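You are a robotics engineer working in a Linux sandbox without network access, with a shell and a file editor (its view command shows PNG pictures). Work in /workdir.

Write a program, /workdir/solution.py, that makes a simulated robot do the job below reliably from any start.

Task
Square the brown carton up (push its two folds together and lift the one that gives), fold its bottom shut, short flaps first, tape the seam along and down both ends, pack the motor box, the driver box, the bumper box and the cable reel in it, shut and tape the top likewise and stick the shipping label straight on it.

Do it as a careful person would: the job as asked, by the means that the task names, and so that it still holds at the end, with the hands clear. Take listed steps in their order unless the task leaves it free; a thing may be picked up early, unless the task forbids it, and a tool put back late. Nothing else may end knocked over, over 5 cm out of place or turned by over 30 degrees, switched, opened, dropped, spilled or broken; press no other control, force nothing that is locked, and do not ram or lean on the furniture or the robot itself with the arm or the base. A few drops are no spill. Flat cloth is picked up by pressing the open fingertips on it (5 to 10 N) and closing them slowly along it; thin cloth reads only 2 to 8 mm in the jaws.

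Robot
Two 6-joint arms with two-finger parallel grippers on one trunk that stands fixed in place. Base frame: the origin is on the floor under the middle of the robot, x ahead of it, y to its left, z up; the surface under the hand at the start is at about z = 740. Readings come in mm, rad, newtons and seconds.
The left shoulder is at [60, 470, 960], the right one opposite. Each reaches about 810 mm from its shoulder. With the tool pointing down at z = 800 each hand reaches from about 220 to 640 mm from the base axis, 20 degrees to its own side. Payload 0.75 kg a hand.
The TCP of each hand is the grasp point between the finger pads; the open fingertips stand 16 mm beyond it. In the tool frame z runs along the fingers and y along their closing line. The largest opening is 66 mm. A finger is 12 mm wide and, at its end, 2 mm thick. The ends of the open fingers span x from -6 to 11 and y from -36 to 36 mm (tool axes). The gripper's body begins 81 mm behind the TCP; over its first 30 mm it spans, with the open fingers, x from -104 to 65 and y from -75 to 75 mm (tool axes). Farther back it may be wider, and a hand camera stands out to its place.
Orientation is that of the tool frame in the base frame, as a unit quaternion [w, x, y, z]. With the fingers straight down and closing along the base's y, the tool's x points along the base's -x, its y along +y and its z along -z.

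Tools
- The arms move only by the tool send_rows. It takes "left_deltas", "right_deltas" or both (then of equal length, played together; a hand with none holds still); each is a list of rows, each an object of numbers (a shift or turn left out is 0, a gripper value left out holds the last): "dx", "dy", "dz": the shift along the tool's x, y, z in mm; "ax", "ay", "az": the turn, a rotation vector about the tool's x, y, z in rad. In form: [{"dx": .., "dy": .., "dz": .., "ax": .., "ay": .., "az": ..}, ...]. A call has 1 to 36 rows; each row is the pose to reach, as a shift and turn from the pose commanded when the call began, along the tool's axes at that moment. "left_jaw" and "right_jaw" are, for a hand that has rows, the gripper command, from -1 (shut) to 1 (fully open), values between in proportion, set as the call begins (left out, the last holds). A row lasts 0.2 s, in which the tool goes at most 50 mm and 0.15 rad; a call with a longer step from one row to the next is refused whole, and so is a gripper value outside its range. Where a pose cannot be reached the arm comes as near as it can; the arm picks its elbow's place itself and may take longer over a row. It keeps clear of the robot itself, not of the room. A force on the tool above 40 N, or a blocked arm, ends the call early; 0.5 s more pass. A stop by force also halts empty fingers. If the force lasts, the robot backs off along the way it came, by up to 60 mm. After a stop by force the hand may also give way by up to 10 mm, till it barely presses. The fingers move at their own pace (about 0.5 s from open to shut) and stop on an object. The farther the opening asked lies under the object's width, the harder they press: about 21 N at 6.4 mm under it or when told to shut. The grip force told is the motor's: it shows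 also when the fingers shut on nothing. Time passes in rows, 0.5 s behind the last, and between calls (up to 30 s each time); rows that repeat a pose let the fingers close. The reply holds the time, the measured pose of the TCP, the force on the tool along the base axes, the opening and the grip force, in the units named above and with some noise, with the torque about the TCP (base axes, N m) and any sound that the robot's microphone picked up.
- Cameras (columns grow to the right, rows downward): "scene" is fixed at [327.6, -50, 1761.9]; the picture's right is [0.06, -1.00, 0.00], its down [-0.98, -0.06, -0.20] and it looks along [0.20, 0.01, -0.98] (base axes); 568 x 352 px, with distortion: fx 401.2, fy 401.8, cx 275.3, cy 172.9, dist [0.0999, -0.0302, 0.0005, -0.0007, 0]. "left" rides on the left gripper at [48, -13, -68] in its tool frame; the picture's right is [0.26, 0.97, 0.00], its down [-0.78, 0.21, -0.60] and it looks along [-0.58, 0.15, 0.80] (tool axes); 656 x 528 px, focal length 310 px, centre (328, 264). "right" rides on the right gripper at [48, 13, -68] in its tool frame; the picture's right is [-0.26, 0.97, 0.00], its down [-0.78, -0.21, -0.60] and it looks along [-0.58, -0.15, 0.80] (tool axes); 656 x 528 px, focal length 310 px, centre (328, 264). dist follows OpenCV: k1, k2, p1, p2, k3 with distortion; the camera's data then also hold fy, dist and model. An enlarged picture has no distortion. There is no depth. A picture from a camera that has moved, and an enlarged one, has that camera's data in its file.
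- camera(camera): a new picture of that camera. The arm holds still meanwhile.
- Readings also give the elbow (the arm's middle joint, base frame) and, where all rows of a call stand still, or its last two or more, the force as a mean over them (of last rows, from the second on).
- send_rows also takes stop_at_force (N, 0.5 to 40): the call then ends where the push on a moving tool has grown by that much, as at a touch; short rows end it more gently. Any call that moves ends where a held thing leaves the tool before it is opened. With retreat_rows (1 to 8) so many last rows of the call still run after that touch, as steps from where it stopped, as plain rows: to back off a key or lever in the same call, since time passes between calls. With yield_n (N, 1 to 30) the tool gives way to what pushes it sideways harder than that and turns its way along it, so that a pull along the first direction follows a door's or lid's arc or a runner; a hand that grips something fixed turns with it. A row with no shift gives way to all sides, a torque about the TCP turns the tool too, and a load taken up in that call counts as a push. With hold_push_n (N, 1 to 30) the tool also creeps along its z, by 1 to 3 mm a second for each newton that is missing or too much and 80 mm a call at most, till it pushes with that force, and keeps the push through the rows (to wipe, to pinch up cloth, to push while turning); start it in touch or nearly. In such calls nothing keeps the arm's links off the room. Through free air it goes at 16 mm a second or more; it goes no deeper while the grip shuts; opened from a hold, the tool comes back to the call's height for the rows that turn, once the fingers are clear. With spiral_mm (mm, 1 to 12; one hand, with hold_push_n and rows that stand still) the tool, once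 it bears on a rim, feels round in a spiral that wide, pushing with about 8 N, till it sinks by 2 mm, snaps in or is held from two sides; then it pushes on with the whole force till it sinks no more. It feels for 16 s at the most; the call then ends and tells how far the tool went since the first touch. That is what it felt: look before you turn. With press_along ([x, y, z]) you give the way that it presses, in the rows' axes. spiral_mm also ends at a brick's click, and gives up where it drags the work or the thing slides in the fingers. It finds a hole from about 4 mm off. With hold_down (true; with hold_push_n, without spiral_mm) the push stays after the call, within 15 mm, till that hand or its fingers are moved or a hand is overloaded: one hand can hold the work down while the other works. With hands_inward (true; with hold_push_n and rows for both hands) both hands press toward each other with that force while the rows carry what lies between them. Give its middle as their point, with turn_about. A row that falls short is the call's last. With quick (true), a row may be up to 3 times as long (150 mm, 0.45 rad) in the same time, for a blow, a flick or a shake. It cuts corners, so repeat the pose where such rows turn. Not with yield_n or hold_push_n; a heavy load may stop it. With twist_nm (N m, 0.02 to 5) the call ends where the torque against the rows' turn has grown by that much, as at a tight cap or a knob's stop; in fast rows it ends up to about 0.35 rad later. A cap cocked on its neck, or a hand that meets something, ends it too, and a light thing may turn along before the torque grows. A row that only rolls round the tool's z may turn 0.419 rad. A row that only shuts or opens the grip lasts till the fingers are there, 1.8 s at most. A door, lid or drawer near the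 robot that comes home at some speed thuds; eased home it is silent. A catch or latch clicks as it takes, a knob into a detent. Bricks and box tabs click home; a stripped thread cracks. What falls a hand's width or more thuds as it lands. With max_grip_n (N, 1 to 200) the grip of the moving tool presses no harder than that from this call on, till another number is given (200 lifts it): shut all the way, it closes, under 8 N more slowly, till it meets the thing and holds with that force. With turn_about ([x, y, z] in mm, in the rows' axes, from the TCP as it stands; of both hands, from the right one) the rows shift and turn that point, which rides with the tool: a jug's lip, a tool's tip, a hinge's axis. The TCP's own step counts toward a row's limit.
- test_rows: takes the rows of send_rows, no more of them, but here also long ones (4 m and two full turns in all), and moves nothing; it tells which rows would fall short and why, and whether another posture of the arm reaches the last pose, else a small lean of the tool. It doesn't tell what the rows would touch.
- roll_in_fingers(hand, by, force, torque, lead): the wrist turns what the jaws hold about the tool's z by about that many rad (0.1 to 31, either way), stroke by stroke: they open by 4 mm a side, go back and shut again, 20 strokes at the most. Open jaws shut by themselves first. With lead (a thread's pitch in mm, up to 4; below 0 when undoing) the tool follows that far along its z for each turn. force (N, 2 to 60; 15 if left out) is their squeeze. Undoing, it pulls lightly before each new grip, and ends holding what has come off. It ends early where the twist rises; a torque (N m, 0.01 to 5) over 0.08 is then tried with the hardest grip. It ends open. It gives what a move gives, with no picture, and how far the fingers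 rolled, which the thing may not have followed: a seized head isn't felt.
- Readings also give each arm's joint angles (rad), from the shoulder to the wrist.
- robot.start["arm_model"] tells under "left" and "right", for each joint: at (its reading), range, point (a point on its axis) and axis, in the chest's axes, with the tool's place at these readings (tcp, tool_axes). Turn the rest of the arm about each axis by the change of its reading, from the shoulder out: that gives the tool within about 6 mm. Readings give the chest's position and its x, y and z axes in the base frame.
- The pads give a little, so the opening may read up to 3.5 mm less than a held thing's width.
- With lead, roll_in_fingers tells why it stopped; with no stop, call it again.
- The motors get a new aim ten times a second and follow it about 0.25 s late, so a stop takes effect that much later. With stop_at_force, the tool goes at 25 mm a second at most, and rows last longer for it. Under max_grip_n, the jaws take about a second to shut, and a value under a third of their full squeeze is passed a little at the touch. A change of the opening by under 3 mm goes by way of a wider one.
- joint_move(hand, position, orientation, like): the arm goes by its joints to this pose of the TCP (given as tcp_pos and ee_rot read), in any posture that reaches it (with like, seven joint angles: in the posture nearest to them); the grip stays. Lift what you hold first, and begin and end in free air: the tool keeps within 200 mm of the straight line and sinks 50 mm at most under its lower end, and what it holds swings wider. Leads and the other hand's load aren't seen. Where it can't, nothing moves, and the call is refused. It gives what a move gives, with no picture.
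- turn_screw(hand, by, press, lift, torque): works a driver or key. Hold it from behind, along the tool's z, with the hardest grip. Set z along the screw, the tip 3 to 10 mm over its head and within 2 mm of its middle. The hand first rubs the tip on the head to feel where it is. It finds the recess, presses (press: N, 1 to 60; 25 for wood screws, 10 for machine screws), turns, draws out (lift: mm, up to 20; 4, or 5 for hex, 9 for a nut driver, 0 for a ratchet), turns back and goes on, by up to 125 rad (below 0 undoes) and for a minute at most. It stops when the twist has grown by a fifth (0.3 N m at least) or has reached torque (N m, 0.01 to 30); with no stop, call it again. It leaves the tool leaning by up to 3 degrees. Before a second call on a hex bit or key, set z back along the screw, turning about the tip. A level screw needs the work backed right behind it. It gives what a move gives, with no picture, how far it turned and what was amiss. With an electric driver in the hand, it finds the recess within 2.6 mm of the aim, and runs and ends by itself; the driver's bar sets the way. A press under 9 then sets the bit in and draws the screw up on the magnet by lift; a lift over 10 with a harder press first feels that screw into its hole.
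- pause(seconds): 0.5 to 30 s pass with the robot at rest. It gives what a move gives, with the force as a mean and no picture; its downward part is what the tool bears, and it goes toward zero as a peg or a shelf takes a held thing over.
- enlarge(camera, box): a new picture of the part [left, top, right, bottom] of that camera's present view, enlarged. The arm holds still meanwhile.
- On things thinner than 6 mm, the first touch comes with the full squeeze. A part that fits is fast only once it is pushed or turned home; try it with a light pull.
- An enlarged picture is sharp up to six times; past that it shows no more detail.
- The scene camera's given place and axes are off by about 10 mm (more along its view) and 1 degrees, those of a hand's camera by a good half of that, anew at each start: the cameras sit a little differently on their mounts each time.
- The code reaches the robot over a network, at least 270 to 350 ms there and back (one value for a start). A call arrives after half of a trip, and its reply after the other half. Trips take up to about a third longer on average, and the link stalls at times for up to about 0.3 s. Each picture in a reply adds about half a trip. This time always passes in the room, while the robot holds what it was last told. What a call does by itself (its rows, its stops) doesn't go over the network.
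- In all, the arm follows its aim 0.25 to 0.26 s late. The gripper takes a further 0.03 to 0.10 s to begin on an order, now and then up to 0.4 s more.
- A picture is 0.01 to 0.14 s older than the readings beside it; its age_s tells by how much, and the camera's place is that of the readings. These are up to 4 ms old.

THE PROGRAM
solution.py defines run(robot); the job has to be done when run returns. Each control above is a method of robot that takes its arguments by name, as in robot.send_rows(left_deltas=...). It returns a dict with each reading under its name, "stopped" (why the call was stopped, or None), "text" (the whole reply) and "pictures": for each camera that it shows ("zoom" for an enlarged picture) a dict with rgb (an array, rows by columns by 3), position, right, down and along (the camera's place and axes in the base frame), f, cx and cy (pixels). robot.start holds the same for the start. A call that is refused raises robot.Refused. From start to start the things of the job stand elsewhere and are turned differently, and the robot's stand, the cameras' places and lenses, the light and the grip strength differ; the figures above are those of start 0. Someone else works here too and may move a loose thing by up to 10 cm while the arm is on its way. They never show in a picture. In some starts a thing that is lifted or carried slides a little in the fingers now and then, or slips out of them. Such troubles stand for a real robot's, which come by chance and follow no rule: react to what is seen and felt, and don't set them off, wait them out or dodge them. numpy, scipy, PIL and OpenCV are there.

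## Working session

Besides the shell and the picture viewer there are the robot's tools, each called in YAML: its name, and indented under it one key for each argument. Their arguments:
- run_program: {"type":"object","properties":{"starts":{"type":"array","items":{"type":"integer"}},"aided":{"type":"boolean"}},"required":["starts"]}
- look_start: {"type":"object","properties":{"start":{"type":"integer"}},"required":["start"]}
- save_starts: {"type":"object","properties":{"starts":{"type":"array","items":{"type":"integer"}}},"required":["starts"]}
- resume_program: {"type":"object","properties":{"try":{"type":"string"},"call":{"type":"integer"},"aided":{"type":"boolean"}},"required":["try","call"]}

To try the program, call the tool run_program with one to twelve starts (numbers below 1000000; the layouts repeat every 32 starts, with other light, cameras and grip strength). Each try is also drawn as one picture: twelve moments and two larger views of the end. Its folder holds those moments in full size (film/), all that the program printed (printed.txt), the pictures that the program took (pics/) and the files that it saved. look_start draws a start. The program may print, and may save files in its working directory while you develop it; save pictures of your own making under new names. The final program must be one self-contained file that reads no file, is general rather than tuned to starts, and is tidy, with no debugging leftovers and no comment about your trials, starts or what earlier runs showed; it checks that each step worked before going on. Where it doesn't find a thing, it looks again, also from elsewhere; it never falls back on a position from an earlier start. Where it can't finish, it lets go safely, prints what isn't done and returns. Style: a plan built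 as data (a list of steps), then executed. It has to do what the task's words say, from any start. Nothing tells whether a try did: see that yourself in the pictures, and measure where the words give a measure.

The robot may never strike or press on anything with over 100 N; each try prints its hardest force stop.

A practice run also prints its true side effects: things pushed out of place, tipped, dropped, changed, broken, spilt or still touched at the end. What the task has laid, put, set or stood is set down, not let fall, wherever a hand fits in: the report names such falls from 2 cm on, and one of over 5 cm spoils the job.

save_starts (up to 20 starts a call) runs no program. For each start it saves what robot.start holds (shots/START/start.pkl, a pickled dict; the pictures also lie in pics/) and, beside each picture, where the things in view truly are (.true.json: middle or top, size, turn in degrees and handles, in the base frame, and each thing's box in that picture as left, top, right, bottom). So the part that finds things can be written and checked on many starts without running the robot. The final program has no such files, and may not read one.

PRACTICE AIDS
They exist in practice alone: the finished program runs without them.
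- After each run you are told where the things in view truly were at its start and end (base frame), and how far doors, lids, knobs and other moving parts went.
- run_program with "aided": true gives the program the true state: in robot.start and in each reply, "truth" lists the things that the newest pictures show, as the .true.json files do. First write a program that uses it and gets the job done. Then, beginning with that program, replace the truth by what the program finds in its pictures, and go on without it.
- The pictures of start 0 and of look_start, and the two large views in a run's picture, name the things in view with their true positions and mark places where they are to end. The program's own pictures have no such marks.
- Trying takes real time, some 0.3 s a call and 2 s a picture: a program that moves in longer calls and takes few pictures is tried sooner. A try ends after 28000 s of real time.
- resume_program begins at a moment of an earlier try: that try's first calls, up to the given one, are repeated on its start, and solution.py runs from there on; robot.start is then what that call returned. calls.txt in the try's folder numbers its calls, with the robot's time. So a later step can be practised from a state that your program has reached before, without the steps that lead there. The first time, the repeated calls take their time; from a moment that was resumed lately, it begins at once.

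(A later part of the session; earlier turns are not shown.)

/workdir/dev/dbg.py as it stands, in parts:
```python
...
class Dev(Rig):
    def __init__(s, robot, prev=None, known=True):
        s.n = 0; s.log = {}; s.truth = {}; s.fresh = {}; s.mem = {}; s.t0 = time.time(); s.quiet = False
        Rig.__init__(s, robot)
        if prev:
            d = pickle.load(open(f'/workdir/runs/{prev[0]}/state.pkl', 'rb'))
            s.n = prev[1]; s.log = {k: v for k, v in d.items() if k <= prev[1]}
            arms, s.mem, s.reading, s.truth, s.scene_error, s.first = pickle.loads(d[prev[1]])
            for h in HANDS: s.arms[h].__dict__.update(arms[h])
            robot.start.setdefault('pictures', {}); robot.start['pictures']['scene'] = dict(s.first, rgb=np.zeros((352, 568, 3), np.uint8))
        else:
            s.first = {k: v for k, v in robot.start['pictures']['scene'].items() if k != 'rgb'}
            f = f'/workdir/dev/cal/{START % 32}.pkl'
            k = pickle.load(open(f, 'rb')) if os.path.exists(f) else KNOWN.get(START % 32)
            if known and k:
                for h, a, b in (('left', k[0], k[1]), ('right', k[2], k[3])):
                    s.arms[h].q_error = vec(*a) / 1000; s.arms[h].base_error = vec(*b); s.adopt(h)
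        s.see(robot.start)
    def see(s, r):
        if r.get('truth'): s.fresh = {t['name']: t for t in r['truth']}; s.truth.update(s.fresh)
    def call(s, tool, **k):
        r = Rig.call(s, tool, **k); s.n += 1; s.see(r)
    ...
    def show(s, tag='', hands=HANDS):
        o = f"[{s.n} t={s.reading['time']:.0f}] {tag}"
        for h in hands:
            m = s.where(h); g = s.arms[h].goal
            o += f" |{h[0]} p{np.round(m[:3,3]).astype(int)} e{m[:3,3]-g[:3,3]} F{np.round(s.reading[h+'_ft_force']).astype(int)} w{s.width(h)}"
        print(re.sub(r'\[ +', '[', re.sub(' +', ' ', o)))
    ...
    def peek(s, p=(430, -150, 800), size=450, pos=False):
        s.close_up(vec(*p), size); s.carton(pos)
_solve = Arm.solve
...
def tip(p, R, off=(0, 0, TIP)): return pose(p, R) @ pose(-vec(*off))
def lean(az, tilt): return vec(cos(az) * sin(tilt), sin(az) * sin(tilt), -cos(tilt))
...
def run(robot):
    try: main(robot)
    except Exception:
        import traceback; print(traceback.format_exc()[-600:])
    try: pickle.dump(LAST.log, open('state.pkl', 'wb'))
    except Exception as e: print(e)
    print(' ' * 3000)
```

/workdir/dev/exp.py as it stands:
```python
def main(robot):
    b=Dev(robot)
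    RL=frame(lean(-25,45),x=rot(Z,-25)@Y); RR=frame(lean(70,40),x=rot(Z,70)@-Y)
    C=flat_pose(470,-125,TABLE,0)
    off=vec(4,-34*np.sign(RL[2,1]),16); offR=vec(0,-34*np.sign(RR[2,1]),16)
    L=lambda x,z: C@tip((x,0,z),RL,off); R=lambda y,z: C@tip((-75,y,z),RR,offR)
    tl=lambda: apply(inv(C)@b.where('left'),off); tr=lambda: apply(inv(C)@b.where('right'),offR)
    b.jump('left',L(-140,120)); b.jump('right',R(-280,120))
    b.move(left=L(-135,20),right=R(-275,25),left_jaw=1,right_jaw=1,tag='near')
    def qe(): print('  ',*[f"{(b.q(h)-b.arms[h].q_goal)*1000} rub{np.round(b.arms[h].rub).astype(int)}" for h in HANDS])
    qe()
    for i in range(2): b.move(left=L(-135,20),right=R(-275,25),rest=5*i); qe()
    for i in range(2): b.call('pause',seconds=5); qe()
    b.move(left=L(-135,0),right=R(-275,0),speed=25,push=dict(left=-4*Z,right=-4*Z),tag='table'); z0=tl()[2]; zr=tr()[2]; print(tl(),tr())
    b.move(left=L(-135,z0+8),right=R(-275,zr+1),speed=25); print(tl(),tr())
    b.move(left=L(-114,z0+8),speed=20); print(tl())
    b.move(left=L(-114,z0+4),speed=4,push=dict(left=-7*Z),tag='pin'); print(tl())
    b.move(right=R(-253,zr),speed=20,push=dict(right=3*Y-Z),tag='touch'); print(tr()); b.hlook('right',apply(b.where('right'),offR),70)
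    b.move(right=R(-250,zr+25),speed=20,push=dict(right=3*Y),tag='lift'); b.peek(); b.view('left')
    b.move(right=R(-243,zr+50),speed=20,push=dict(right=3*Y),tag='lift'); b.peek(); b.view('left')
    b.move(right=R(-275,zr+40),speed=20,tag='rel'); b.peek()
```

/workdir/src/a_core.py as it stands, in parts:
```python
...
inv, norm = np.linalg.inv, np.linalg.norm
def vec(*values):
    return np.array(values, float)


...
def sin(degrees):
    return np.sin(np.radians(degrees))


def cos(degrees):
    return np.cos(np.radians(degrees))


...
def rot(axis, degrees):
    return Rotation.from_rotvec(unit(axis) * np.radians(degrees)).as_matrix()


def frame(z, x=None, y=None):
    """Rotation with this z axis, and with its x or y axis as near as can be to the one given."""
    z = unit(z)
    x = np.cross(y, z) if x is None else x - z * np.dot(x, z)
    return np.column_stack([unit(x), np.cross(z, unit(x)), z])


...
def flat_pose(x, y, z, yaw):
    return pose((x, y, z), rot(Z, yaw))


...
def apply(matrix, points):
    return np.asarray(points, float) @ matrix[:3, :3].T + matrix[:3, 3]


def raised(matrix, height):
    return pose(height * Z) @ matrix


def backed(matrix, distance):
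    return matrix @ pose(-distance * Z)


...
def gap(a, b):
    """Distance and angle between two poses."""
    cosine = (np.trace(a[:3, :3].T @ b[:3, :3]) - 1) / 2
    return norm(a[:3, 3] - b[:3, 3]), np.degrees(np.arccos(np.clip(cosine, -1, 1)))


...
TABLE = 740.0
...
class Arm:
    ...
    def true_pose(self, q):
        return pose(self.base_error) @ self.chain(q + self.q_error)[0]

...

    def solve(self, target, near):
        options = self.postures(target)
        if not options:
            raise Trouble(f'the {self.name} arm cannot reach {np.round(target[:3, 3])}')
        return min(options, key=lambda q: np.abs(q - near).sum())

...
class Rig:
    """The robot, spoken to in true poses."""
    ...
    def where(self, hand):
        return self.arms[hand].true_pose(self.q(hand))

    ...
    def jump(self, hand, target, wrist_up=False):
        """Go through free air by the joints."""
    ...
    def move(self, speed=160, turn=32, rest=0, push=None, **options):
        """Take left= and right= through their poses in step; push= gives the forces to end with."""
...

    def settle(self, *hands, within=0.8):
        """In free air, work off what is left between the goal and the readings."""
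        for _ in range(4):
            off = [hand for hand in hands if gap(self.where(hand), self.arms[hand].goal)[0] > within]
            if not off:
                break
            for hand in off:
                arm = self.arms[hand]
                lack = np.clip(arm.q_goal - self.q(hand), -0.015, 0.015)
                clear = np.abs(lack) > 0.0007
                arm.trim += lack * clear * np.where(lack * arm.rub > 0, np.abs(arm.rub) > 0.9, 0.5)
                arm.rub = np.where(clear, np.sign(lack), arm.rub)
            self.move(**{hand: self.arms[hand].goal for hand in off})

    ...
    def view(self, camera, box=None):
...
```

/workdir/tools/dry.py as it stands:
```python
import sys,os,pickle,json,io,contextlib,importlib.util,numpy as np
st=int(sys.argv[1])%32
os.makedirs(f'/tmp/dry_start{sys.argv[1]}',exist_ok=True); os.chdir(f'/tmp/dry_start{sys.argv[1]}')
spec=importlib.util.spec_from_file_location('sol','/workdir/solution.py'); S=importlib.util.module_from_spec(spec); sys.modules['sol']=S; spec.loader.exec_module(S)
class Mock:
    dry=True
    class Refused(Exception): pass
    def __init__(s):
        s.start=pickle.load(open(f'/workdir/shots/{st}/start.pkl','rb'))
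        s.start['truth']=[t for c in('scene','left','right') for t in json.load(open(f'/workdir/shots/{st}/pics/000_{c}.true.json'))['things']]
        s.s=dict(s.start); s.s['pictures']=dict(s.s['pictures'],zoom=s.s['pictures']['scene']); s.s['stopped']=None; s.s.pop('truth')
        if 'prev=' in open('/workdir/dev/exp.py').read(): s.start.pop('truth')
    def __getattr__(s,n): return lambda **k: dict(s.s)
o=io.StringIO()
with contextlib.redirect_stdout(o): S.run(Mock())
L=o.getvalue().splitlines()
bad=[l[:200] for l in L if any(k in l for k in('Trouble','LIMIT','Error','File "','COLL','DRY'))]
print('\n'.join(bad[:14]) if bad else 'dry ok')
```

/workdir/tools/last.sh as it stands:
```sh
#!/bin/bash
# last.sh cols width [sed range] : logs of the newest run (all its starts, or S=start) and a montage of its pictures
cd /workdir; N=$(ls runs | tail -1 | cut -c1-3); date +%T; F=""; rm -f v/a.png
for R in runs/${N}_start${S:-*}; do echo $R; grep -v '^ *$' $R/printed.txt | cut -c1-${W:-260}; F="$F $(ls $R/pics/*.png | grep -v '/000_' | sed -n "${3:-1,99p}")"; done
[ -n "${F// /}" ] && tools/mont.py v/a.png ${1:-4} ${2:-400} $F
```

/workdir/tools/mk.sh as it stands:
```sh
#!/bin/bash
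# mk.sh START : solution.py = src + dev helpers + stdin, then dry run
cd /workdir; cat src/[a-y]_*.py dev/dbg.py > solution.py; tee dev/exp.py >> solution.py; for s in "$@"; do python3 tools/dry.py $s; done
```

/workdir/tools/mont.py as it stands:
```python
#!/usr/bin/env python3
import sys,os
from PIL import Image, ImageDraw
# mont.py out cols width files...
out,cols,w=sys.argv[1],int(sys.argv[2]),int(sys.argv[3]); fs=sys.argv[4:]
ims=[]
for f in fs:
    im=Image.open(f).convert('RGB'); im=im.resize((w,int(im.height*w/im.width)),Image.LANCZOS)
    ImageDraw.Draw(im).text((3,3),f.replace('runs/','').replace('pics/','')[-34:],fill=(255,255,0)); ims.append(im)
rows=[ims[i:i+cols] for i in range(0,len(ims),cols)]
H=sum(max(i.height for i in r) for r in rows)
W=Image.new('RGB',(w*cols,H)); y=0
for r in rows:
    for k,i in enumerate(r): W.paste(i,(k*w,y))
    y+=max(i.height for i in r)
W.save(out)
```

```bash
cd /workdir; python3 - <<'E'
s=open('src/a_core.py').read()
s=s.replace("""    def settle(self""","""    def travel(self, wrist_up=False, **options):
        \"\"\"Take left= and right= to their poses with all joints turning evenly.\"\"\"
        ends = {hand: (self.arms[hand].q_goal, self.arms[hand].solve(options[hand], vec(0, 0, 0, 0, 0, 0), wrist_up))
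                for hand in HANDS if hand in options}
        for count in (1, 2, 3, 4, 6, 8, 10, 12, 15, 18, 22, 27, 33, 40, 50, 65, 90):
            for hand, (first, last) in ends.items():
                options[hand] = [self.arms[hand].true_pose(q) for q in np.linspace(first, last, count + 1)]
            if all(np.all(np.less(gap(a, b), (40, 7))) for hand in ends for a, b in zip(options[hand], options[hand][1:])):
                break
        self.move(speed=200, turn=35, **options)

    def settle(self""")
s=s.replace("""    def solve(self, target, near):""","""    def solve(self, target, near, wrist_up=None):""")
s=s.replace("""        return min(options, key""","""        if wrist_up is not None:
            return options[wrist_up]
        return min(options, key""")
open('src/a_core.py','w').write(s)
s=open('dev/dbg.py').read()
s=s.replace("""def solve(self, target, near):
    q = _solve(self, target, near)
""","""def solve(self, target, near, wrist_up=None):
    q = _solve(self, target, near, wrist_up)
    if wrist_up is not None: return q
""")
s=s.replace("""        s.see(robot.start)
    def see""","""        s.see(robot.start)
        if not prev:
            for h in HANDS: s.jump(h, raised(s.where(h), 15))
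    def see""")
s=s.replace("print(traceback.format_exc()[-600:])","print('\\n'.join(l[:170] for l in traceback.format_exc().splitlines() if l.strip()[:1] not in '^~')[-600:])")
open('dev/dbg.py','w').write(s)
E
sed -e "s/b.jump('left',L(-140,120)); b.jump('right',R(-280,120))/b.travel(left=L(-140,120),right=R(-280,120))/" dev/exp.py > /tmp/e.py; tools/mk.sh 10 < /tmp/e.py
```

```text
dry ok
```

run_program:
  starts: [10]
  aided: true

```text
start 10: the program ran to its end; ended at 45 s after 22 calls; force stops 0; side effects: spares carton front bottom is still touched; picture: runs/019_start10/film.png
truly, at the start (base frame, mm): brown carton middle [470.0, -125.0, 742.0], turned -90.0 degrees; motor box middle [311.0, 81.0, 759.0], turned -171.0 degrees; brown carton inside top [428.0, -125.0, 818.0], turned -90.0 degrees; driver box middle [320.0, 238.0, 751.0], turned 98.0 degrees; bumper box middle [414.0, 36.0, 756.0], turned -30.0 degrees; cable reel middle [467.0, 207.0, 757.0], turned -19.0 degrees; shipping label middle [600.0, 100.0, 815.0], turned -90.0 degrees; brown carton left bottom flap middle [388.0, -90.0, 748.0], turned to 0.0 degrees (shut 90.0, open 0.0); brown carton front bottom flap middle [384.0, -125.0, 742.0], turned to 0.0 degrees (shut 90.0, open 0.0); brown carton back bottom flap middle [384.0, -275.0, 751.0], turned to 0.0 degrees (shut 90.0, open 0.0); brown carton left wall middle [470.0, -90.0, 748.0], turned to 2.0 degrees (shut 90.0, open 0.0); brown carton back wall middle [470.0, -275.0, 751.0], turned to 178.0 degrees (shut 90.0, open 0.0); label feeder middle [626.0, 100.0, 777.0], turned -90.0 degrees; brown carton left top flap middle [552.0, -90.0, 748.0], turned to 0.0 degrees (shut 90.0, open 0.0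); brown carton front top flap middle [556.0, -125.0, 742.0], turned to 0.0 degrees (shut 90.0, open 0.0); brown carton back top flap middle [556.0, -275.0, 751.0], turned to 0.0 degrees (shut 90.0, open 0.0)
truly, at the end (base frame, mm): brown carton middle [477.0, -125.0, 742.0], turned -92.0 degrees; motor box middle [311.0, 81.0, 759.0], turned -171.0 degrees; brown carton inside top [435.0, -124.0, 819.0], turned -92.0 degrees; driver box middle [320.0, 238.0, 751.0], turned 98.0 degrees; bumper box middle [414.0, 36.0, 756.0], turned -30.0 degrees; cable reel middle [467.0, 207.0, 757.0], turned -19.0 degrees; shipping label middle [600.0, 100.0, 815.0], turned -90.0 degrees; brown carton front bottom flap middle [390.0, -122.0, 742.0], turned to -0.3 degrees (shut 90.0, open 0.0); brown carton left bottom flap middle [395.0, -87.0, 748.0], turned to 0.7 degrees (shut 90.0, open 0.0); brown carton right bottom flap middle [389.0, -307.0, 745.0], turned to 1.1 degrees (shut 90.0, open 0.0); brown carton right wall middle [471.0, -310.0, 745.0], turned to 2.1 degrees (shut 90.0, open 0.0); brown carton left wall middle [478.0, -90.0, 748.0], turned to 2.1 degrees (shut 90.0, open 0.0); brown carton back bottom flap middle [386.0, -272.0, 752.0], turned to -1.1 degrees (shut 90.0, open 0.0); brown carton back wall middle [472.0, -275.0, 751.0], turned to 177.9 degrees (shut 90.0, open 0.0); red tape gun middle [504.0, -513.0, 769.0], turned 5.0 degrees; brown carton right top flap middle [553.0, -312.0, 744.0], turned to 0.1 degrees (shut 90.0, open 0.0)
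truly, parts that move: brown carton left bottom flap turns from 90 (shut) to 0 (open) degrees: 0 at the start, 0 to 2.8 on the way, 0.7 at the end; brown carton front bottom flap turns from 90 (shut) to 0 (open) degrees: 0 at the start, -1.7 to 0 on the way, -0.3 at the end; brown carton back bottom flap turns from 90 (shut) to 0 (open) degrees: 0 at the start, -1.7 to 0 on the way, -1.1 at the end; brown carton left wall turns from 90 (shut) to 0 (open) degrees: 2 at the start, 2 to 17.3 on the way, 2.1 at the end; brown carton back wall turns from 90 (shut) to 0 (open) degrees: 178 at the start, 162.7 to 178 on the way, 177.9 at the end; brown carton left top flap turns from 90 (shut) to 0 (open) degrees: 0 at the start, 0 to 0 on the way, 0 at the end; brown carton front top flap turns from 90 (shut) to 0 (open) degrees: 0 at the start, 0 to 0 on the way, 0 at the end; brown carton back top flap turns from 90 (shut) to 0 (open) degrees: 0 at the start, 0 to 0 on the way, 0 at the end
```

```bash
cd /workdir; tools/last.sh 3 450
```

```text
14:19:49
runs/019_start10
[4 t=11] near |l p[346 -134 797] e[1. -0.5 1.2] F[-3 10 2] w66.1 |r p[399 -385 800] e[-1.1 -0.2 1.1] F[1 -1 2] w66.1
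   [-1.5 -2.5  3.2 -5.7 -6.5  1. ] rub[-1  1 -1 -1 -1  1] [ -3.9  -4.3   7.5  10.9   3.2 -11.6] rub[ 1  1  1  1 -1 -1]
   [-1.5 -0.5  3.2 -6.7 -6.5  1. ] rub[-1  1 -1 -1 -1  1] [ -1.9  -4.3   7.5  10.9   1.2 -11.6] rub[ 1  1  1  1 -1 -1]
   [-1.5 -0.5  2.2 -6.7 -6.5  1. ] rub[-1  1 -1 -1 -1  1] [ -1.9  -4.3   9.5   8.9   1.2 -11.6] rub[ 1  1  1  1 -1 -1]
   [-2.5  0.5 -1.8 -6.7 -7.5  3. ] rub[-1  1 -1 -1 -1  1] [ -1.9  -2.3  11.5   8.9   1.2 -11.6] rub[ 1  1  1  1 -1 -1]
   [-2.5  2.5 -3.8 -6.7 -7.5  3. ] rub[-1  1 -1 -1 -1  1] [ -0.9  -2.3  11.5   8.9   1.2 -11.6] rub[ 1  1  1  1 -1 -1]
[9 t=28] table |l p[345 -132 772] e[0.6 1.8 -3. ] F[-5 10 6] w65.8 |r p[397 -386 776] e[-3.1 -1.2 2.2] F[-15 -4 23] w64.7
[-134.5    2.    -2.9] [ -78.3 -276.1    2.2]
[-133.1    0.8    4.7] [ -75.7 -275.2    3.4]
[-115.1   -0.9    5.8]
[12 t=33] pin |l p[364 -135 776] e[-1.4 -0.7 -0.1] F[-2 3 6] w65.5
[-115.5   -0.8    1. ]
[13 t=35] touch |r p[402 -364 778] e[1.1 -0.4 1.6] F[1 -4 -2] w66.1
[ -73.7 -253.3    3.7]
[15 t=38] lift |r p[400 -359 801] e[-0.8 0.9 0.2] F[6 -3 -6] w66.1
    :y-92.0t0[477,-125,742] bB:0 bT:0 bw:168 fB:-0 i:y-92.0tNone[435,-124,819] lB:0 lT:0 lw:12 rB:1
[18 t=41] lift |r p[398 -355 822] e[-2.2 -2.1 -3.8] F[5 -3 -9] w66.1
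    :y-92.0t1[476,-126,745] bB:-2 bT:0 bw:163 fB:-2 fT:0 i:y-92.0tNone[435,-123,822] lB:3 lT:0 lw:17 rB:3
[21 t=44] rel |r p[401 -384 817] e[0.3 1.4 0.4] F[-4 1 2] w66.1
    :y-92.0t0[477,-125,742] bB:-1 bw:178 fB:-0 i:y-92.0tNone[435,-124,819] lB:1 lw:2 rB:1 rT:0 rw:2
```

View /workdir/v/a.png

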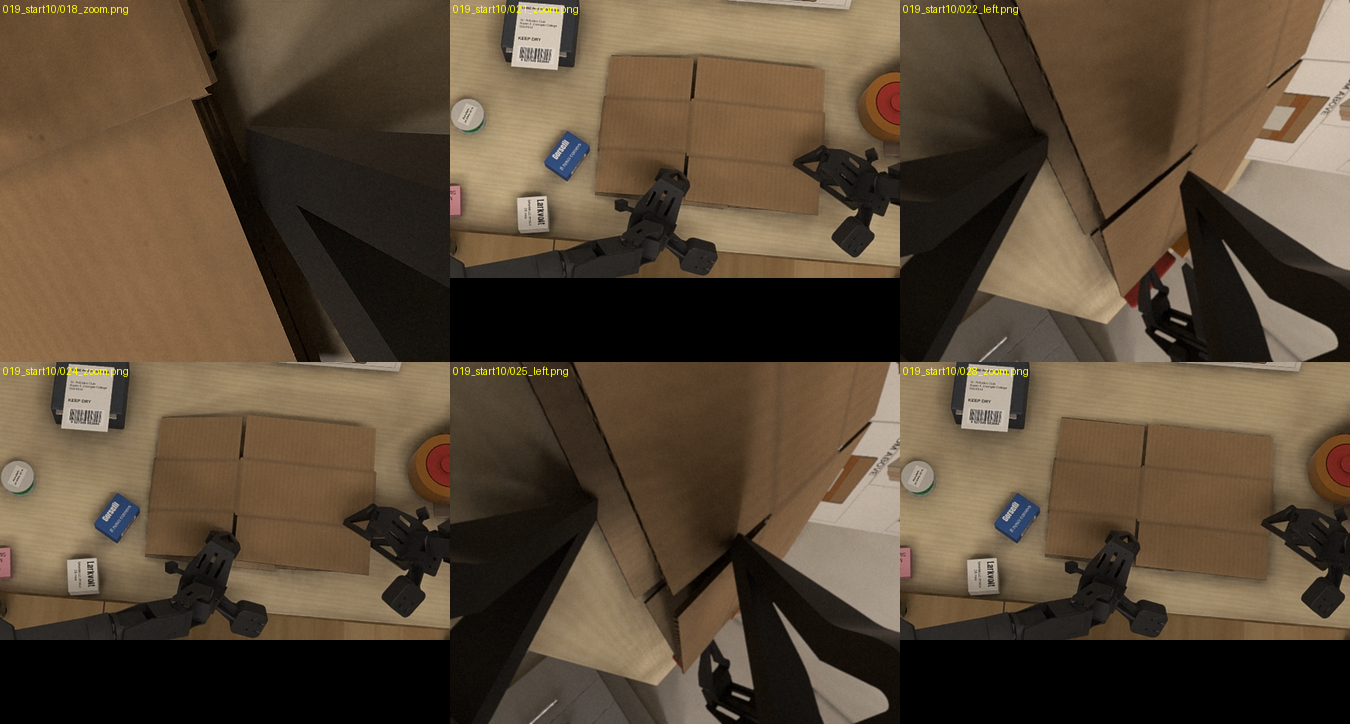

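```bash
cd /workdir
tools/mk.sh 10 <<'E'
def main(robot):
    b=Dev(robot,prev=('019_start10',18))
    RL=frame(lean(-70,45),x=rot(Z,-70)@Y); RR=frame(lean(70,40),x=rot(Z,70)@-Y)
    C=flat_pose(477,-125,TABLE,-2)
    off=vec(0,-34*np.sign(RL[2,1]),16); offR=vec(0,-34*np.sign(RR[2,1]),16)
    L=lambda y,z: C@tip((0,y,z),RL,off); R=lambda y,z,x=-75: C@tip((x,y,z),RR,offR)
    b.move(left=backed(b.arms['left'].goal,90),speed=40,tag='out'); b.peek(); b.view('left')
    b.travel(left=L(130,130)); b.peek()
E
```

```text
dry ok
```

resume_program:
  try: "019_start10"
  call: 18
  aided: true

```text
start 10: the program ran to its end; ended at 49 s after 5 calls; force stops 0; side effects: spares carton right bottom is still touched; picture: runs/020_start10/film.png
truly, at the start (base frame, mm): brown carton middle [470.0, -125.0, 742.0], turned -90.0 degrees; motor box middle [311.0, 81.0, 759.0], turned -171.0 degrees; brown carton inside top [428.0, -125.0, 818.0], turned -90.0 degrees; driver box middle [320.0, 238.0, 751.0], turned 98.0 degrees; bumper box middle [414.0, 36.0, 756.0], turned -30.0 degrees; cable reel middle [467.0, 207.0, 757.0], turned -19.0 degrees; shipping label middle [600.0, 100.0, 815.0], turned -90.0 degrees; brown carton left bottom flap middle [388.0, -90.0, 748.0], turned to 0.0 degrees (shut 90.0, open 0.0); brown carton front bottom flap middle [384.0, -125.0, 742.0], turned to 0.0 degrees (shut 90.0, open 0.0); brown carton back bottom flap middle [384.0, -275.0, 751.0], turned to 0.0 degrees (shut 90.0, open 0.0); brown carton left wall middle [470.0, -90.0, 748.0], turned to 2.0 degrees (shut 90.0, open 0.0); brown carton back wall middle [470.0, -275.0, 751.0], turned to 178.0 degrees (shut 90.0, open 0.0); label feeder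 middle [626.0, 100.0, 777.0], turned -90.0 degrees; brown carton left top flap middle [552.0, -90.0, 748.0], turned to 0.0 degrees (shut 90.0, open 0.0); brown carton front top flap middle [556.0, -125.0, 742.0], turned to 0.0 degrees (shut 90.0, open 0.0); brown carton back top flap middle [556.0, -275.0, 751.0], turned to 0.0 degrees (shut 90.0, open 0.0)
truly, at the end (base frame, mm): brown carton middle [474.0, -114.0, 752.0], turned -92.0 degrees; motor box middle [311.0, 81.0, 759.0], turned -171.0 degrees; brown carton inside top [433.0, -106.0, 829.0], turned -92.0 degrees; driver box middle [320.0, 238.0, 751.0], turned 98.0 degrees; bumper box middle [414.0, 36.0, 756.0], turned -30.0 degrees; cable reel middle [467.0, 207.0, 757.0], turned -19.0 degrees; shipping label middle [600.0, 100.0, 815.0], turned -90.0 degrees; brown carton right bottom flap middle [387.0, -294.0, 782.0], turned to 1.9 degrees (shut 90.0, open 0.0); brown carton right wall middle [469.0, -297.0, 780.0], turned to 8.1 degrees (shut 90.0, open 0.0); brown carton back bottom flap middle [384.0, -257.0, 792.0], turned to -1.4 degrees (shut 90.0, open 0.0); brown carton back wall middle [470.0, -260.0, 791.0], turned to 171.9 degrees (shut 90.0, open 0.0); brown carton left wall middle [476.0, -77.0, 763.0], turned to 8.1 degrees (shut 90.0, open 0.0); brown carton left top flap middle [558.0, -80.0, 763.0], turned to 0.0 degrees (shut 90.0, open 0.0); brown carton back top flap middle [556.0, -262.0, 790.0], turned to 0.0 degrees (shut 90.0, open 0.0); brown carton left bottom flap middle [393.0, -75.0, 763.0], turned to 1.5 degrees (shut 90.0, open 0.0); brown carton front top flap middle [561.0, -117.0, 752.0], turned to 0.2 degrees (shut 90.0, open 0.0)
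truly, parts that move: brown carton left bottom flap turns from 90 (shut) to 0 (open) degrees: 0 at the start, 0 to 2.8 on the way, 1.5 at the end; brown carton front bottom flap turns from 90 (shut) to 0 (open) degrees: 0 at the start, -1.7 to 0 on the way, -1.2 at the end; brown carton back bottom flap turns from 90 (shut) to 0 (open) degrees: 0 at the start, -1.7 to 0 on the way, -1.4 at the end; brown carton left wall turns from 90 (shut) to 0 (open) degrees: 2 at the start, 2 to 17.3 on the way, 8.1 at the end; brown carton back wall turns from 90 (shut) to 0 (open) degrees: 178 at the start, 162.7 to 178 on the way, 171.9 at the end; brown carton left top flap turns from 90 (shut) to 0 (open) degrees: 0 at the start, 0 to 0 on the way, 0 at the end; brown carton front top flap turns from 90 (shut) to 0 (open) degrees: 0 at the start, 0 to 0.2 on the way, 0.2 at the end; brown carton back top flap turns from 90 (shut) to 0 (open) degrees: 0 at the start, 0 to 0 on the way, 0 at the end
```

```bash
cd /workdir; tools/last.sh 3 450
```

```text
14:22:32
runs/020_start10
[19 t=44] out |l p[308 -108 843] e[0.1 -0.9 2.5] F[2 -10 -2] w66.1
    :y-92.0t5[474,-115,752] bB:-1 bT:0 bw:172 fB:-1 fT:0 i:y-92.0tNone[433,-107,829] lB:2 lT:0 lw:8
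    :y-92.0t5[474,-114,752] bB:-1 bT:0 bw:172 fT:0 i:y-92.0tNone[433,-106,829] lB:2 lT:0 lw:8 rB:2
```

```bash
cd /workdir; tools/mk.sh 10 <<'E'
def main(robot):
    b=Dev(robot,prev=('020_start10',23))
    RL=frame(lean(-75,40),x=rot(Z,-75)@Y); RR=frame(lean(70,40),x=rot(Z,70)@-Y)
    C=flat_pose(474,-114,TABLE,-2)
    offR=vec(0,-34*np.sign(RR[2,1]),16)
    L=lambda y,z: C@tip((0,y,z),RL); R=lambda y,z,x=-73: C@tip((x,y,z),RR,offR)
    b.move(left=L(120,20),left_jaw=-1); b.move(left=L(118,0),speed=25,push=dict(left=-2*Z),tag='stop')
    def arc(a): return R(-102-143*cos(a),143*sin(a))
    a0=18
    for a1,f in((20,5),(35,3),(60,2),(88,1),(60,0),(30,0)):
        b.move(right=[arc(a) for a in np.linspace(a0,a1,6)[1:]],speed=40,push=dict(right=f*Y),tag=f'arc{a1}'); a0=a1
        b.peek(); b.show('',['left'])
E
```

```text
LIMIT/JUMP right [ 401.6 -251.3  906.9] [0.32, 0.08, 2.21, 1.06, 0.6, 3.04] [0.3, 0.08, 2.22, 1.07, 0.6, 3.01]
LIMIT/JUMP right [ 401.8 -244.8  909.5] [0.34, 0.08, 2.2, 1.05, 0.59, 3.07] [0.32, 0.08, 2.21, 1.06, 0.6, 3.04]
LIMIT/JUMP right [ 402.  -238.1  911.4] [0.36, 0.08, 2.19, 1.04, 0.58, 3.1] [0.34, 0.08, 2.2, 1.05, 0.59, 3.07]
LIMIT/JUMP right [ 402.2 -231.4  913.3] [0.37, 0.08, 2.18, 1.02, 0.58, 3.13] [0.36, 0.08, 2.19, 1.04, 0.58, 3.1]
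LIMIT/JUMP right [ 402.5 -224.5  914.6] [0.39, 0.09, 2.17, 1.02, 0.57, -3.13] [0.37, 0.08, 2.18, 1.02, 0.58, 3.13]
LIMIT/JUMP right [ 402.7 -217.7  915.9] [0.41, 0.09, 2.15, 1.0, 0.56, -3.1] [0.39, 0.09, 2.17, 1.02, 0.57, -3.13]
LIMIT/JUMP right [ 403.  -210.7  916.4] [0.43, 0.1, 2.14, 1.0, 0.55, -3.08] [0.41, 0.09, 2.15, 1.0, 0.56, -3.1]
LIMIT/JUMP right [ 403.2 -203.8  917. ] [0.45, 0.11, 2.13, 0.99, 0.54, -3.05] [0.43, 0.1, 2.14, 1.0, 0.55, -3.08]
LIMIT/JUMP right [ 403.  -210.7  916.4] [0.43, 0.1, 2.14, 1.0, 0.55, -3.08] [0.45, 0.11, 2.13, 0.99, 0.54, -3.05]
LIMIT/JUMP right [ 402.7 -217.7  915.9] [0.41, 0.09, 2.15, 1.0, 0.56, -3.1] [0.43, 0.1, 2.14, 1.0, 0.55, -3.08]
LIMIT/JUMP right [ 402.5 -224.5  914.6] [0.39, 0.09, 2.17, 1.02, 0.57, -3.13] [0.41, 0.09, 2.15, 1.0, 0.56, -3.1]
LIMIT/JUMP right [ 402.2 -231.4  913.3] [0.37, 0.08, 2.18, 1.02, 0.58, 3.13] [0.39, 0.09, 2.17, 1.02, 0.57, -3.13]
LIMIT/JUMP right [ 402.  -238.1  911.4] [0.36, 0.08, 2.19, 1.04, 0.58, 3.1] [0.37, 0.08, 2.18, 1.02, 0.58, 3.13]
LIMIT/JUMP right [ 401.8 -244.8  909.5] [0.34, 0.08, 2.2, 1.05, 0.59, 3.07] [0.36, 0.08, 2.19, 1.04, 0.58, 3.1]
```

resume_program:
  try: "020_start10"
  call: 23
  aided: true

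```text
start 10: the program ran to its end; ended at 70 s after 14 calls; force stops 0; side effects: spares bumpers is still touched; picture: runs/021_start10/film.png
truly, at the start (base frame, mm): brown carton middle [470.0, -125.0, 742.0], turned -90.0 degrees; motor box middle [311.0, 81.0, 759.0], turned -171.0 degrees; brown carton inside top [428.0, -125.0, 818.0], turned -90.0 degrees; driver box middle [320.0, 238.0, 751.0], turned 98.0 degrees; bumper box middle [414.0, 36.0, 756.0], turned -30.0 degrees; cable reel middle [467.0, 207.0, 757.0], turned -19.0 degrees; shipping label middle [600.0, 100.0, 815.0], turned -90.0 degrees; brown carton left bottom flap middle [388.0, -90.0, 748.0], turned to 0.0 degrees (shut 90.0, open 0.0); brown carton front bottom flap middle [384.0, -125.0, 742.0], turned to 0.0 degrees (shut 90.0, open 0.0); brown carton back bottom flap middle [384.0, -275.0, 751.0], turned to 0.0 degrees (shut 90.0, open 0.0); brown carton left wall middle [470.0, -90.0, 748.0], turned to 2.0 degrees (shut 90.0, open 0.0); brown carton back wall middle [470.0, -275.0, 751.0], turned to 178.0 degrees (shut 90.0, open 0.0); label feeder middle [626.0, 100.0, 777.0], turned -90.0 degrees; brown carton left top flap middle [552.0, -90.0, 748.0], turned to 0.0 degrees (shut 90.0, open 0.0); brown carton front top flap middle [556.0, -125.0, 742.0], turned to 0.0 degrees (shut 90.0, open 0.0); brown carton back top flap middle [556.0, -275.0, 751.0], turned to 0.0 degrees (shut 90.0, open 0.0)
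truly, at the end (base frame, mm): brown carton middle [504.0, -113.0, 742.0], turned -99.0 degrees; motor box middle [311.0, 81.0, 759.0], turned -171.0 degrees; brown carton inside top [462.0, -107.0, 819.0], turned -99.0 degrees; driver box middle [320.0, 238.0, 751.0], turned 98.0 degrees; bumper box middle [409.0, 50.0, 756.0], turned -14.0 degrees; cable reel middle [467.0, 207.0, 757.0], turned -19.0 degrees; shipping label middle [600.0, 100.0, 815.0], turned -90.0 degrees; brown carton left bottom flap middle [428.0, -65.0, 749.0], turned to 0.4 degrees (shut 90.0, open 0.0); brown carton left wall middle [509.0, -79.0, 749.0], turned to 2.6 degrees (shut 90.0, open 0.0); brown carton right bottom flap middle [393.0, -283.0, 746.0], turned to 0.9 degrees (shut 90.0, open 0.0); brown carton front bottom flap middle [418.0, -100.0, 742.0], turned to -0.0 degrees (shut 90.0, open 0.0); brown carton right wall middle [474.0, -296.0, 745.0], turned to 2.6 degrees (shut 90.0, open 0.0); brown carton back bottom flap middle [394.0, -247.0, 753.0], turned to -0.7 degrees (shut 90.0, open 0.0); brown carton back wall middle [480.0, -261.0, 752.0], turned to 177.4 degrees (shut 90.0, open 0.0); brown carton left top flap middle [591.0, -92.0, 749.0], turned to 0.0 degrees (shut 90.0, open 0.0); label feeder middle [626.0, 100.0, 777.0], turned -90.0 degrees
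truly, parts that move: brown carton left bottom flap turns from 90 (shut) to 0 (open) degrees: 0 at the start, 0 to 2.8 on the way, 0.4 at the end; brown carton front bottom flap turns from 90 (shut) to 0 (open) degrees: 0 at the start, -1.7 to 0 on the way, -0 at the end; brown carton back bottom flap turns from 90 (shut) to 0 (open) degrees: 0 at the start, -1.7 to 0 on the way, -0.7 at the end; brown carton left wall turns from 90 (shut) to 0 (open) degrees: 2 at the start, 2 to 17.3 on the way, 2.6 at the end; brown carton back wall turns from 90 (shut) to 0 (open) degrees: 178 at the start, 162.7 to 178 on the way, 177.4 at the end; brown carton left top flap turns from 90 (shut) to 0 (open) degrees: 0 at the start, 0 to 0 on the way, 0 at the end; brown carton front top flap turns from 90 (shut) to 0 (open) degrees: 0 at the start, 0 to 0.3 on the way, 0.3 at the end; brown carton back top flap turns from 90 (shut) to 0 (open) degrees: 0 at the start, 0 to 0 on the way, 0 at the end
```

```bash
cd /workdir; tools/last.sh 3 450
```

```text
14:24:30
runs/021_start10
[25 t=52] stop |l p[478 16 751] e[2.5 2.3 -1.1] F[-6 4 4] w0.0
[26 t=55] arc20 |r p[397 -328 824] e[-2.2 4.7 0.7] F[4 -3 -4] w66.1
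    :y-94.0t6[479,-105,753] bB:-1 bw:172 fB:-1 fT:0 i:y-94.0tNone[438,-95,830] lB:1 lT:0 lw:8 rB:2 rw:8
[27 t=55] |l p[480 18 750] e[4.3 3.8 -1.8] F[-4 5 3] w0.0
[28 t=57] arc35 |r p[399 -316 856] e[0.1 -0.6 -0.1] F[-1 -4 -4] w66.1
    :y-96.0t11[490,-102,763] bB:-1 bw:172 fB:-1 i:y-96.0tNone[450,-83,839] lB:1 lT:0 lw:8 rB:2 rT:-0 rw:8
[29 t=57] |l p[484 20 751] e[8. 6.4 -1.3] F[-3 7 3] w0.0
[30 t=60] arc60 |r p[401 -267 900] e[0.4 3.4 2.1] F[-1 -3 -4] w66.1
    :y-100.0t22[505,-101,784] bB:-1 bw:172 fB:-1 i:y-100.0tNone[469,-65,855] lB:1 lT:0 lw:8 rB:2 rT:-0 rw:8
[31 t=60] |l p[489 24 751] e[12.8 10. -1.2] F[-2 5 2] w0.0
LIMIT/JUMP right [ 401.6 -251.3  906.9] [0.32, 0.08, 2.21, 1.06, 0.6, 3.04] [0.3, 0.08, 2.22, 1.07, 0.6, 3.01]
LIMIT/JUMP right [ 401.8 -244.8  909.5] [0.34, 0.08, 2.2, 1.05, 0.59, 3.07] [0.32, 0.08, 2.21, 1.06, 0.6, 3.04]
LIMIT/JUMP right [ 402.  -238.1  911.4] [0.36, 0.08, 2.19, 1.04, 0.58, 3.1] [0.34, 0.08, 2.2, 1.05, 0.59, 3.07]
LIMIT/JUMP right [ 402.2 -231.4  913.3] [0.37, 0.08, 2.18, 1.02, 0.58, 3.13] [0.36, 0.08, 2.19, 1.04, 0.58, 3.1]
LIMIT/JUMP right [ 402.5 -224.5  914.6] [0.39, 0.09, 2.17, 1.02, 0.57, -3.13] [0.37, 0.08, 2.18, 1.02, 0.58, 3.13]
LIMIT/JUMP right [ 402.7 -217.7  915.9] [0.41, 0.09, 2.15, 1.0, 0.56, -3.1] [0.39, 0.09, 2.17, 1.02, 0.57, -3.13]
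LIMIT/JUMP right [ 403.  -210.7  916.4] [0.43, 0.1, 2.14, 1.0, 0.55, -3.08] [0.41, 0.09, 2.15, 1.0, 0.56, -3.1]
LIMIT/JUMP right [ 403.2 -203.8  917. ] [0.45, 0.11, 2.13, 0.99, 0.54, -3.05] [0.43, 0.1, 2.14, 1.0, 0.55, -3.08]
[32 t=62] arc88 |r p[403 -237 913] e[-0.6 -33.4 -4.3] F[-4 -3 0] w66.1
    :y-101.0t27[504,-99,792] bB:-1 bw:172 fB:-1 i:y-101.0tNone[470,-57,861] lB:1 lT:0 lw:8 rB:2 rT:-0 rw:8
[33 t=62] |l p[484 20 751] e[7.9 5.7 -1.2] F[-3 4 2] w0.0
LIMIT/JUMP right [ 403.  -210.7  916.4] [0.43, 0.1, 2.14, 1.0, 0.55, -3.08] [0.45, 0.11, 2.13, 0.99, 0.54, -3.05]
LIMIT/JUMP right [ 402.7 -217.7  915.9] [0.41, 0.09, 2.15, 1.0, 0.56, -3.1] [0.43, 0.1, 2.14, 1.0, 0.55, -3.08]
LIMIT/JUMP right [ 402.5 -224.5  914.6] [0.39, 0.09, 2.17, 1.02, 0.57, -3.13] [0.41, 0.09, 2.15, 1.0, 0.56, -3.1]
LIMIT/JUMP right [ 402.2 -231.4  913.3] [0.37, 0.08, 2.18, 1.02, 0.58, 3.13] [0.39, 0.09, 2.17, 1.02, 0.57, -3.13]
LIMIT/JUMP right [ 402.  -238.1  911.4] [0.36, 0.08, 2.19, 1.04, 0.58, 3.1] [0.37, 0.08, 2.18, 1.02, 0.58, 3.13]
LIMIT/JUMP right [ 401.8 -244.8  909.5] [0.34, 0.08, 2.2, 1.05, 0.59, 3.07] [0.36, 0.08, 2.19, 1.04, 0.58, 3.1]
LIMIT/JUMP right [ 401.6 -251.3  906.9] [0.32, 0.08, 2.21, 1.06, 0.6, 3.04] [0.34, 0.08, 2.2, 1.05, 0.59, 3.07]
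[34 t=66] arc60 |r p[401 -305 895] e[-0.3 -34.7 -3. ] F[2 1 2] w66.1
    :y-99.0t18[505,-109,776] bB:-1 bw:172 fB:-1 i:y-99.0tNone[468,-79,850] lB:1 lT:0 lw:8 rB:2 rT:-0 rw:8
[35 t=66] |l p[480 17 750] e[4.7 2.8 -2.1] F[-2 3 2] w0.0
[36 t=69] arc30 |r p[400 -355 842] e[1.2 -32.8 -3.5] F[0 0 3] w66.1
    :y-99.0t0[504,-113,742] bB:-1 bw:177 fB:-0 i:y-99.0tNone[462,-107,819] lB:0 lT:0 lw:3 rB:1 rw:3
[37 t=69] |l p[481 16 751] e[5.2 2.2 -1.3] F[-2 2 3] w0.0
```

View /workdir/v/a.png

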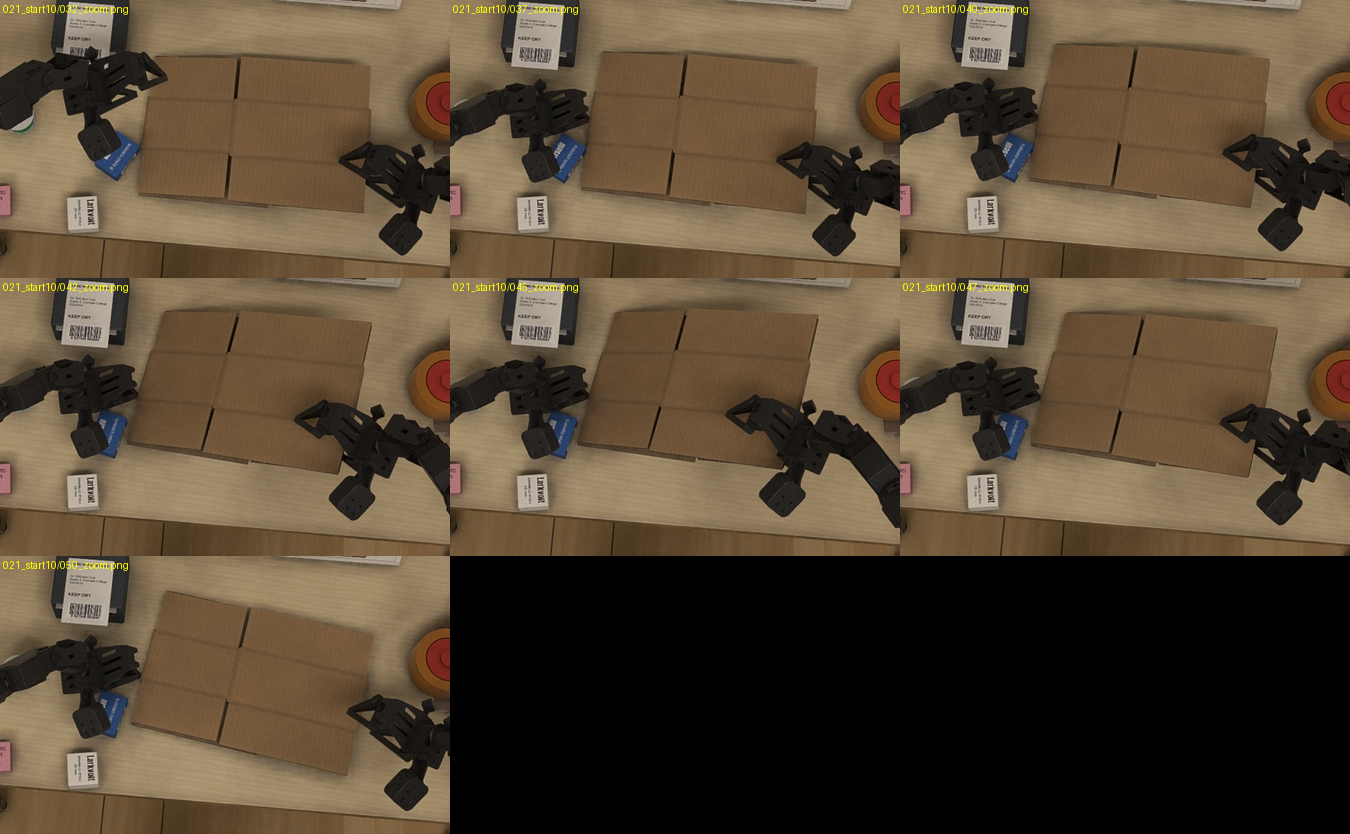

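```bash
cd /workdir
tools/mk.sh 10 <<'E'
def main(robot):
    b=Dev(robot)
    RL=frame(lean(-25,43),x=rot(Z,-25)@Y); RR=frame(lean(70,42),x=rot(Z,70)@Y)
    C=flat_pose(470,-125,TABLE,0)
    off=vec(4,-1*np.sign(RL[2,1]),16); offR=vec(0,0,16)
    L=lambda x,z: C@tip((x,0,z),RL,off); R=lambda y,z: C@tip((-58,y,z),RR,offR)
    tl=lambda: apply(inv(C)@b.where('left'),off); tr=lambda: apply(inv(C)@b.where('right'),offR)
    b.travel(left=L(-140,100),right=R(-280,100),left_jaw=-1,right_jaw=-1)
    b.move(left=L(-135,20),right=R(-275,20))
    b.move(left=L(-135,0),right=R(-275,0),speed=25,push=dict(left=-4*Z,right=-2*Z),tag='table'); z0=tl()[2]; zr=tr()[2]; print(tl(),tr())
    b.move(left=L(-135,z0+7),right=R(-275,zr+1),speed=25); print(tl(),tr())
    b.move(left=L(-116,z0+7),speed=20); print(tl())
    b.move(left=L(-116,z0+4),speed=4,push=dict(left=-6*Z),tag='pin'); print(tl())
    b.move(left=L(-116,z0+4),right=R(-255,zr),speed=20,push=dict(left=-14*Z,right=3*Y),tag='touch'); print(tl(),tr())
    def arc(a): return R(-110-143*cos(a)-6*sin(a),max(zr,143*sin(a)-3*cos(a)))
    a0=2
    for a1,f in((20,3),(45,2),(70,1),(90,0),(70,0),(45,0),(20,0)):
        b.move(right=[arc(a) for a in np.linspace(a0,a1,6)[1:]],speed=40,push=dict(right=f*Y),tag=f'arc{a1}'); a0=a1
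        b.peek()
E
```

```text
dry ok
```

run_program:
  starts: [10]
  aided: true

```text
start 10: the program ran to its end; ended at 40 s after 23 calls; force stops 0; side effects: spares carton front bottom is still touched; picture: runs/022_start10/film.png
truly, at the start (base frame, mm): brown carton middle [470.0, -125.0, 742.0], turned -90.0 degrees; motor box middle [311.0, 81.0, 759.0], turned -171.0 degrees; brown carton inside top [428.0, -125.0, 818.0], turned -90.0 degrees; driver box middle [320.0, 238.0, 751.0], turned 98.0 degrees; bumper box middle [414.0, 36.0, 756.0], turned -30.0 degrees; cable reel middle [467.0, 207.0, 757.0], turned -19.0 degrees; shipping label middle [600.0, 100.0, 815.0], turned -90.0 degrees; brown carton left bottom flap middle [388.0, -90.0, 748.0], turned to 0.0 degrees (shut 90.0, open 0.0); brown carton front bottom flap middle [384.0, -125.0, 742.0], turned to 0.0 degrees (shut 90.0, open 0.0); brown carton back bottom flap middle [384.0, -275.0, 751.0], turned to 0.0 degrees (shut 90.0, open 0.0); brown carton left wall middle [470.0, -90.0, 748.0], turned to 2.0 degrees (shut 90.0, open 0.0); brown carton back wall middle [470.0, -275.0, 751.0], turned to 178.0 degrees (shut 90.0, open 0.0); label feeder middle [626.0, 100.0, 777.0], turned -90.0 degrees; brown carton left top flap middle [552.0, -90.0, 748.0], turned to 0.0 degrees (shut 90.0, open 0.0); brown carton front top flap middle [556.0, -125.0, 742.0], turned to 0.0 degrees (shut 90.0, open 0.0); brown carton back top flap middle [556.0, -275.0, 751.0], turned to 0.0 degrees (shut 90.0, open 0.0)
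truly, at the end (base frame, mm): brown carton middle [476.0, -124.0, 742.0], turned -92.0 degrees; motor box middle [311.0, 81.0, 759.0], turned -171.0 degrees; brown carton inside top [434.0, -123.0, 818.0], turned -92.0 degrees; driver box middle [320.0, 238.0, 751.0], turned 98.0 degrees; bumper box middle [414.0, 36.0, 756.0], turned -30.0 degrees; cable reel middle [467.0, 207.0, 757.0], turned -19.0 degrees; shipping label middle [600.0, 100.0, 815.0], turned -90.0 degrees; brown carton front bottom flap middle [390.0, -121.0, 742.0], turned to -0.1 degrees (shut 90.0, open 0.0); brown carton left bottom flap middle [395.0, -74.0, 785.0], turned to 0.0 degrees (shut 90.0, open 0.0); brown carton right bottom flap middle [388.0, -295.0, 782.0], turned to 0.4 degrees (shut 90.0, open 0.0); brown carton right wall middle [470.0, -298.0, 782.0], turned to 32.3 degrees (shut 90.0, open 0.0); brown carton back bottom flap middle [386.0, -248.0, 825.0], turned to 1.0 degrees (shut 90.0, open 0.0); brown carton back wall middle [472.0, -251.0, 826.0], turned to 147.7 degrees (shut 90.0, open 0.0); brown carton left wall middle [477.0, -76.0, 785.0], turned to 32.3 degrees (shut 90.0, open 0.0); brown carton right top flap middle [553.0, -301.0, 782.0], turned to -0.0 degrees (shut 90.0, open 0.0); red tape gun middle [504.0, -512.0, 769.0], turned 8.0 degrees
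truly, parts that move: brown carton left bottom flap turns from 90 (shut) to 0 (open) degrees: 0 at the start, 0 to 0 on the way, 0 at the end; brown carton front bottom flap turns from 90 (shut) to 0 (open) degrees: 0 at the start, -0.1 to 0.9 on the way, -0.1 at the end; brown carton back bottom flap turns from 90 (shut) to 0 (open) degrees: 0 at the start, 0 to 1.1 on the way, 1 at the end; brown carton left wall turns from 90 (shut) to 0 (open) degrees: 2 at the start, 2 to 88.3 on the way, 32.3 at the end; brown carton back wall turns from 90 (shut) to 0 (open) degrees: 178 at the start, 91.7 to 178 on the way, 147.7 at the end; brown carton left top flap turns from 90 (shut) to 0 (open) degrees: 0 at the start, 0 to 0 on the way, 0 at the end; brown carton front top flap turns from 90 (shut) to 0 (open) degrees: 0 at the start, 0 to 0 on the way, 0 at the end; brown carton back top flap turns from 90 (shut) to 0 (open) degrees: 0 at the start, 0 to 0 on the way, 0 at the end
```

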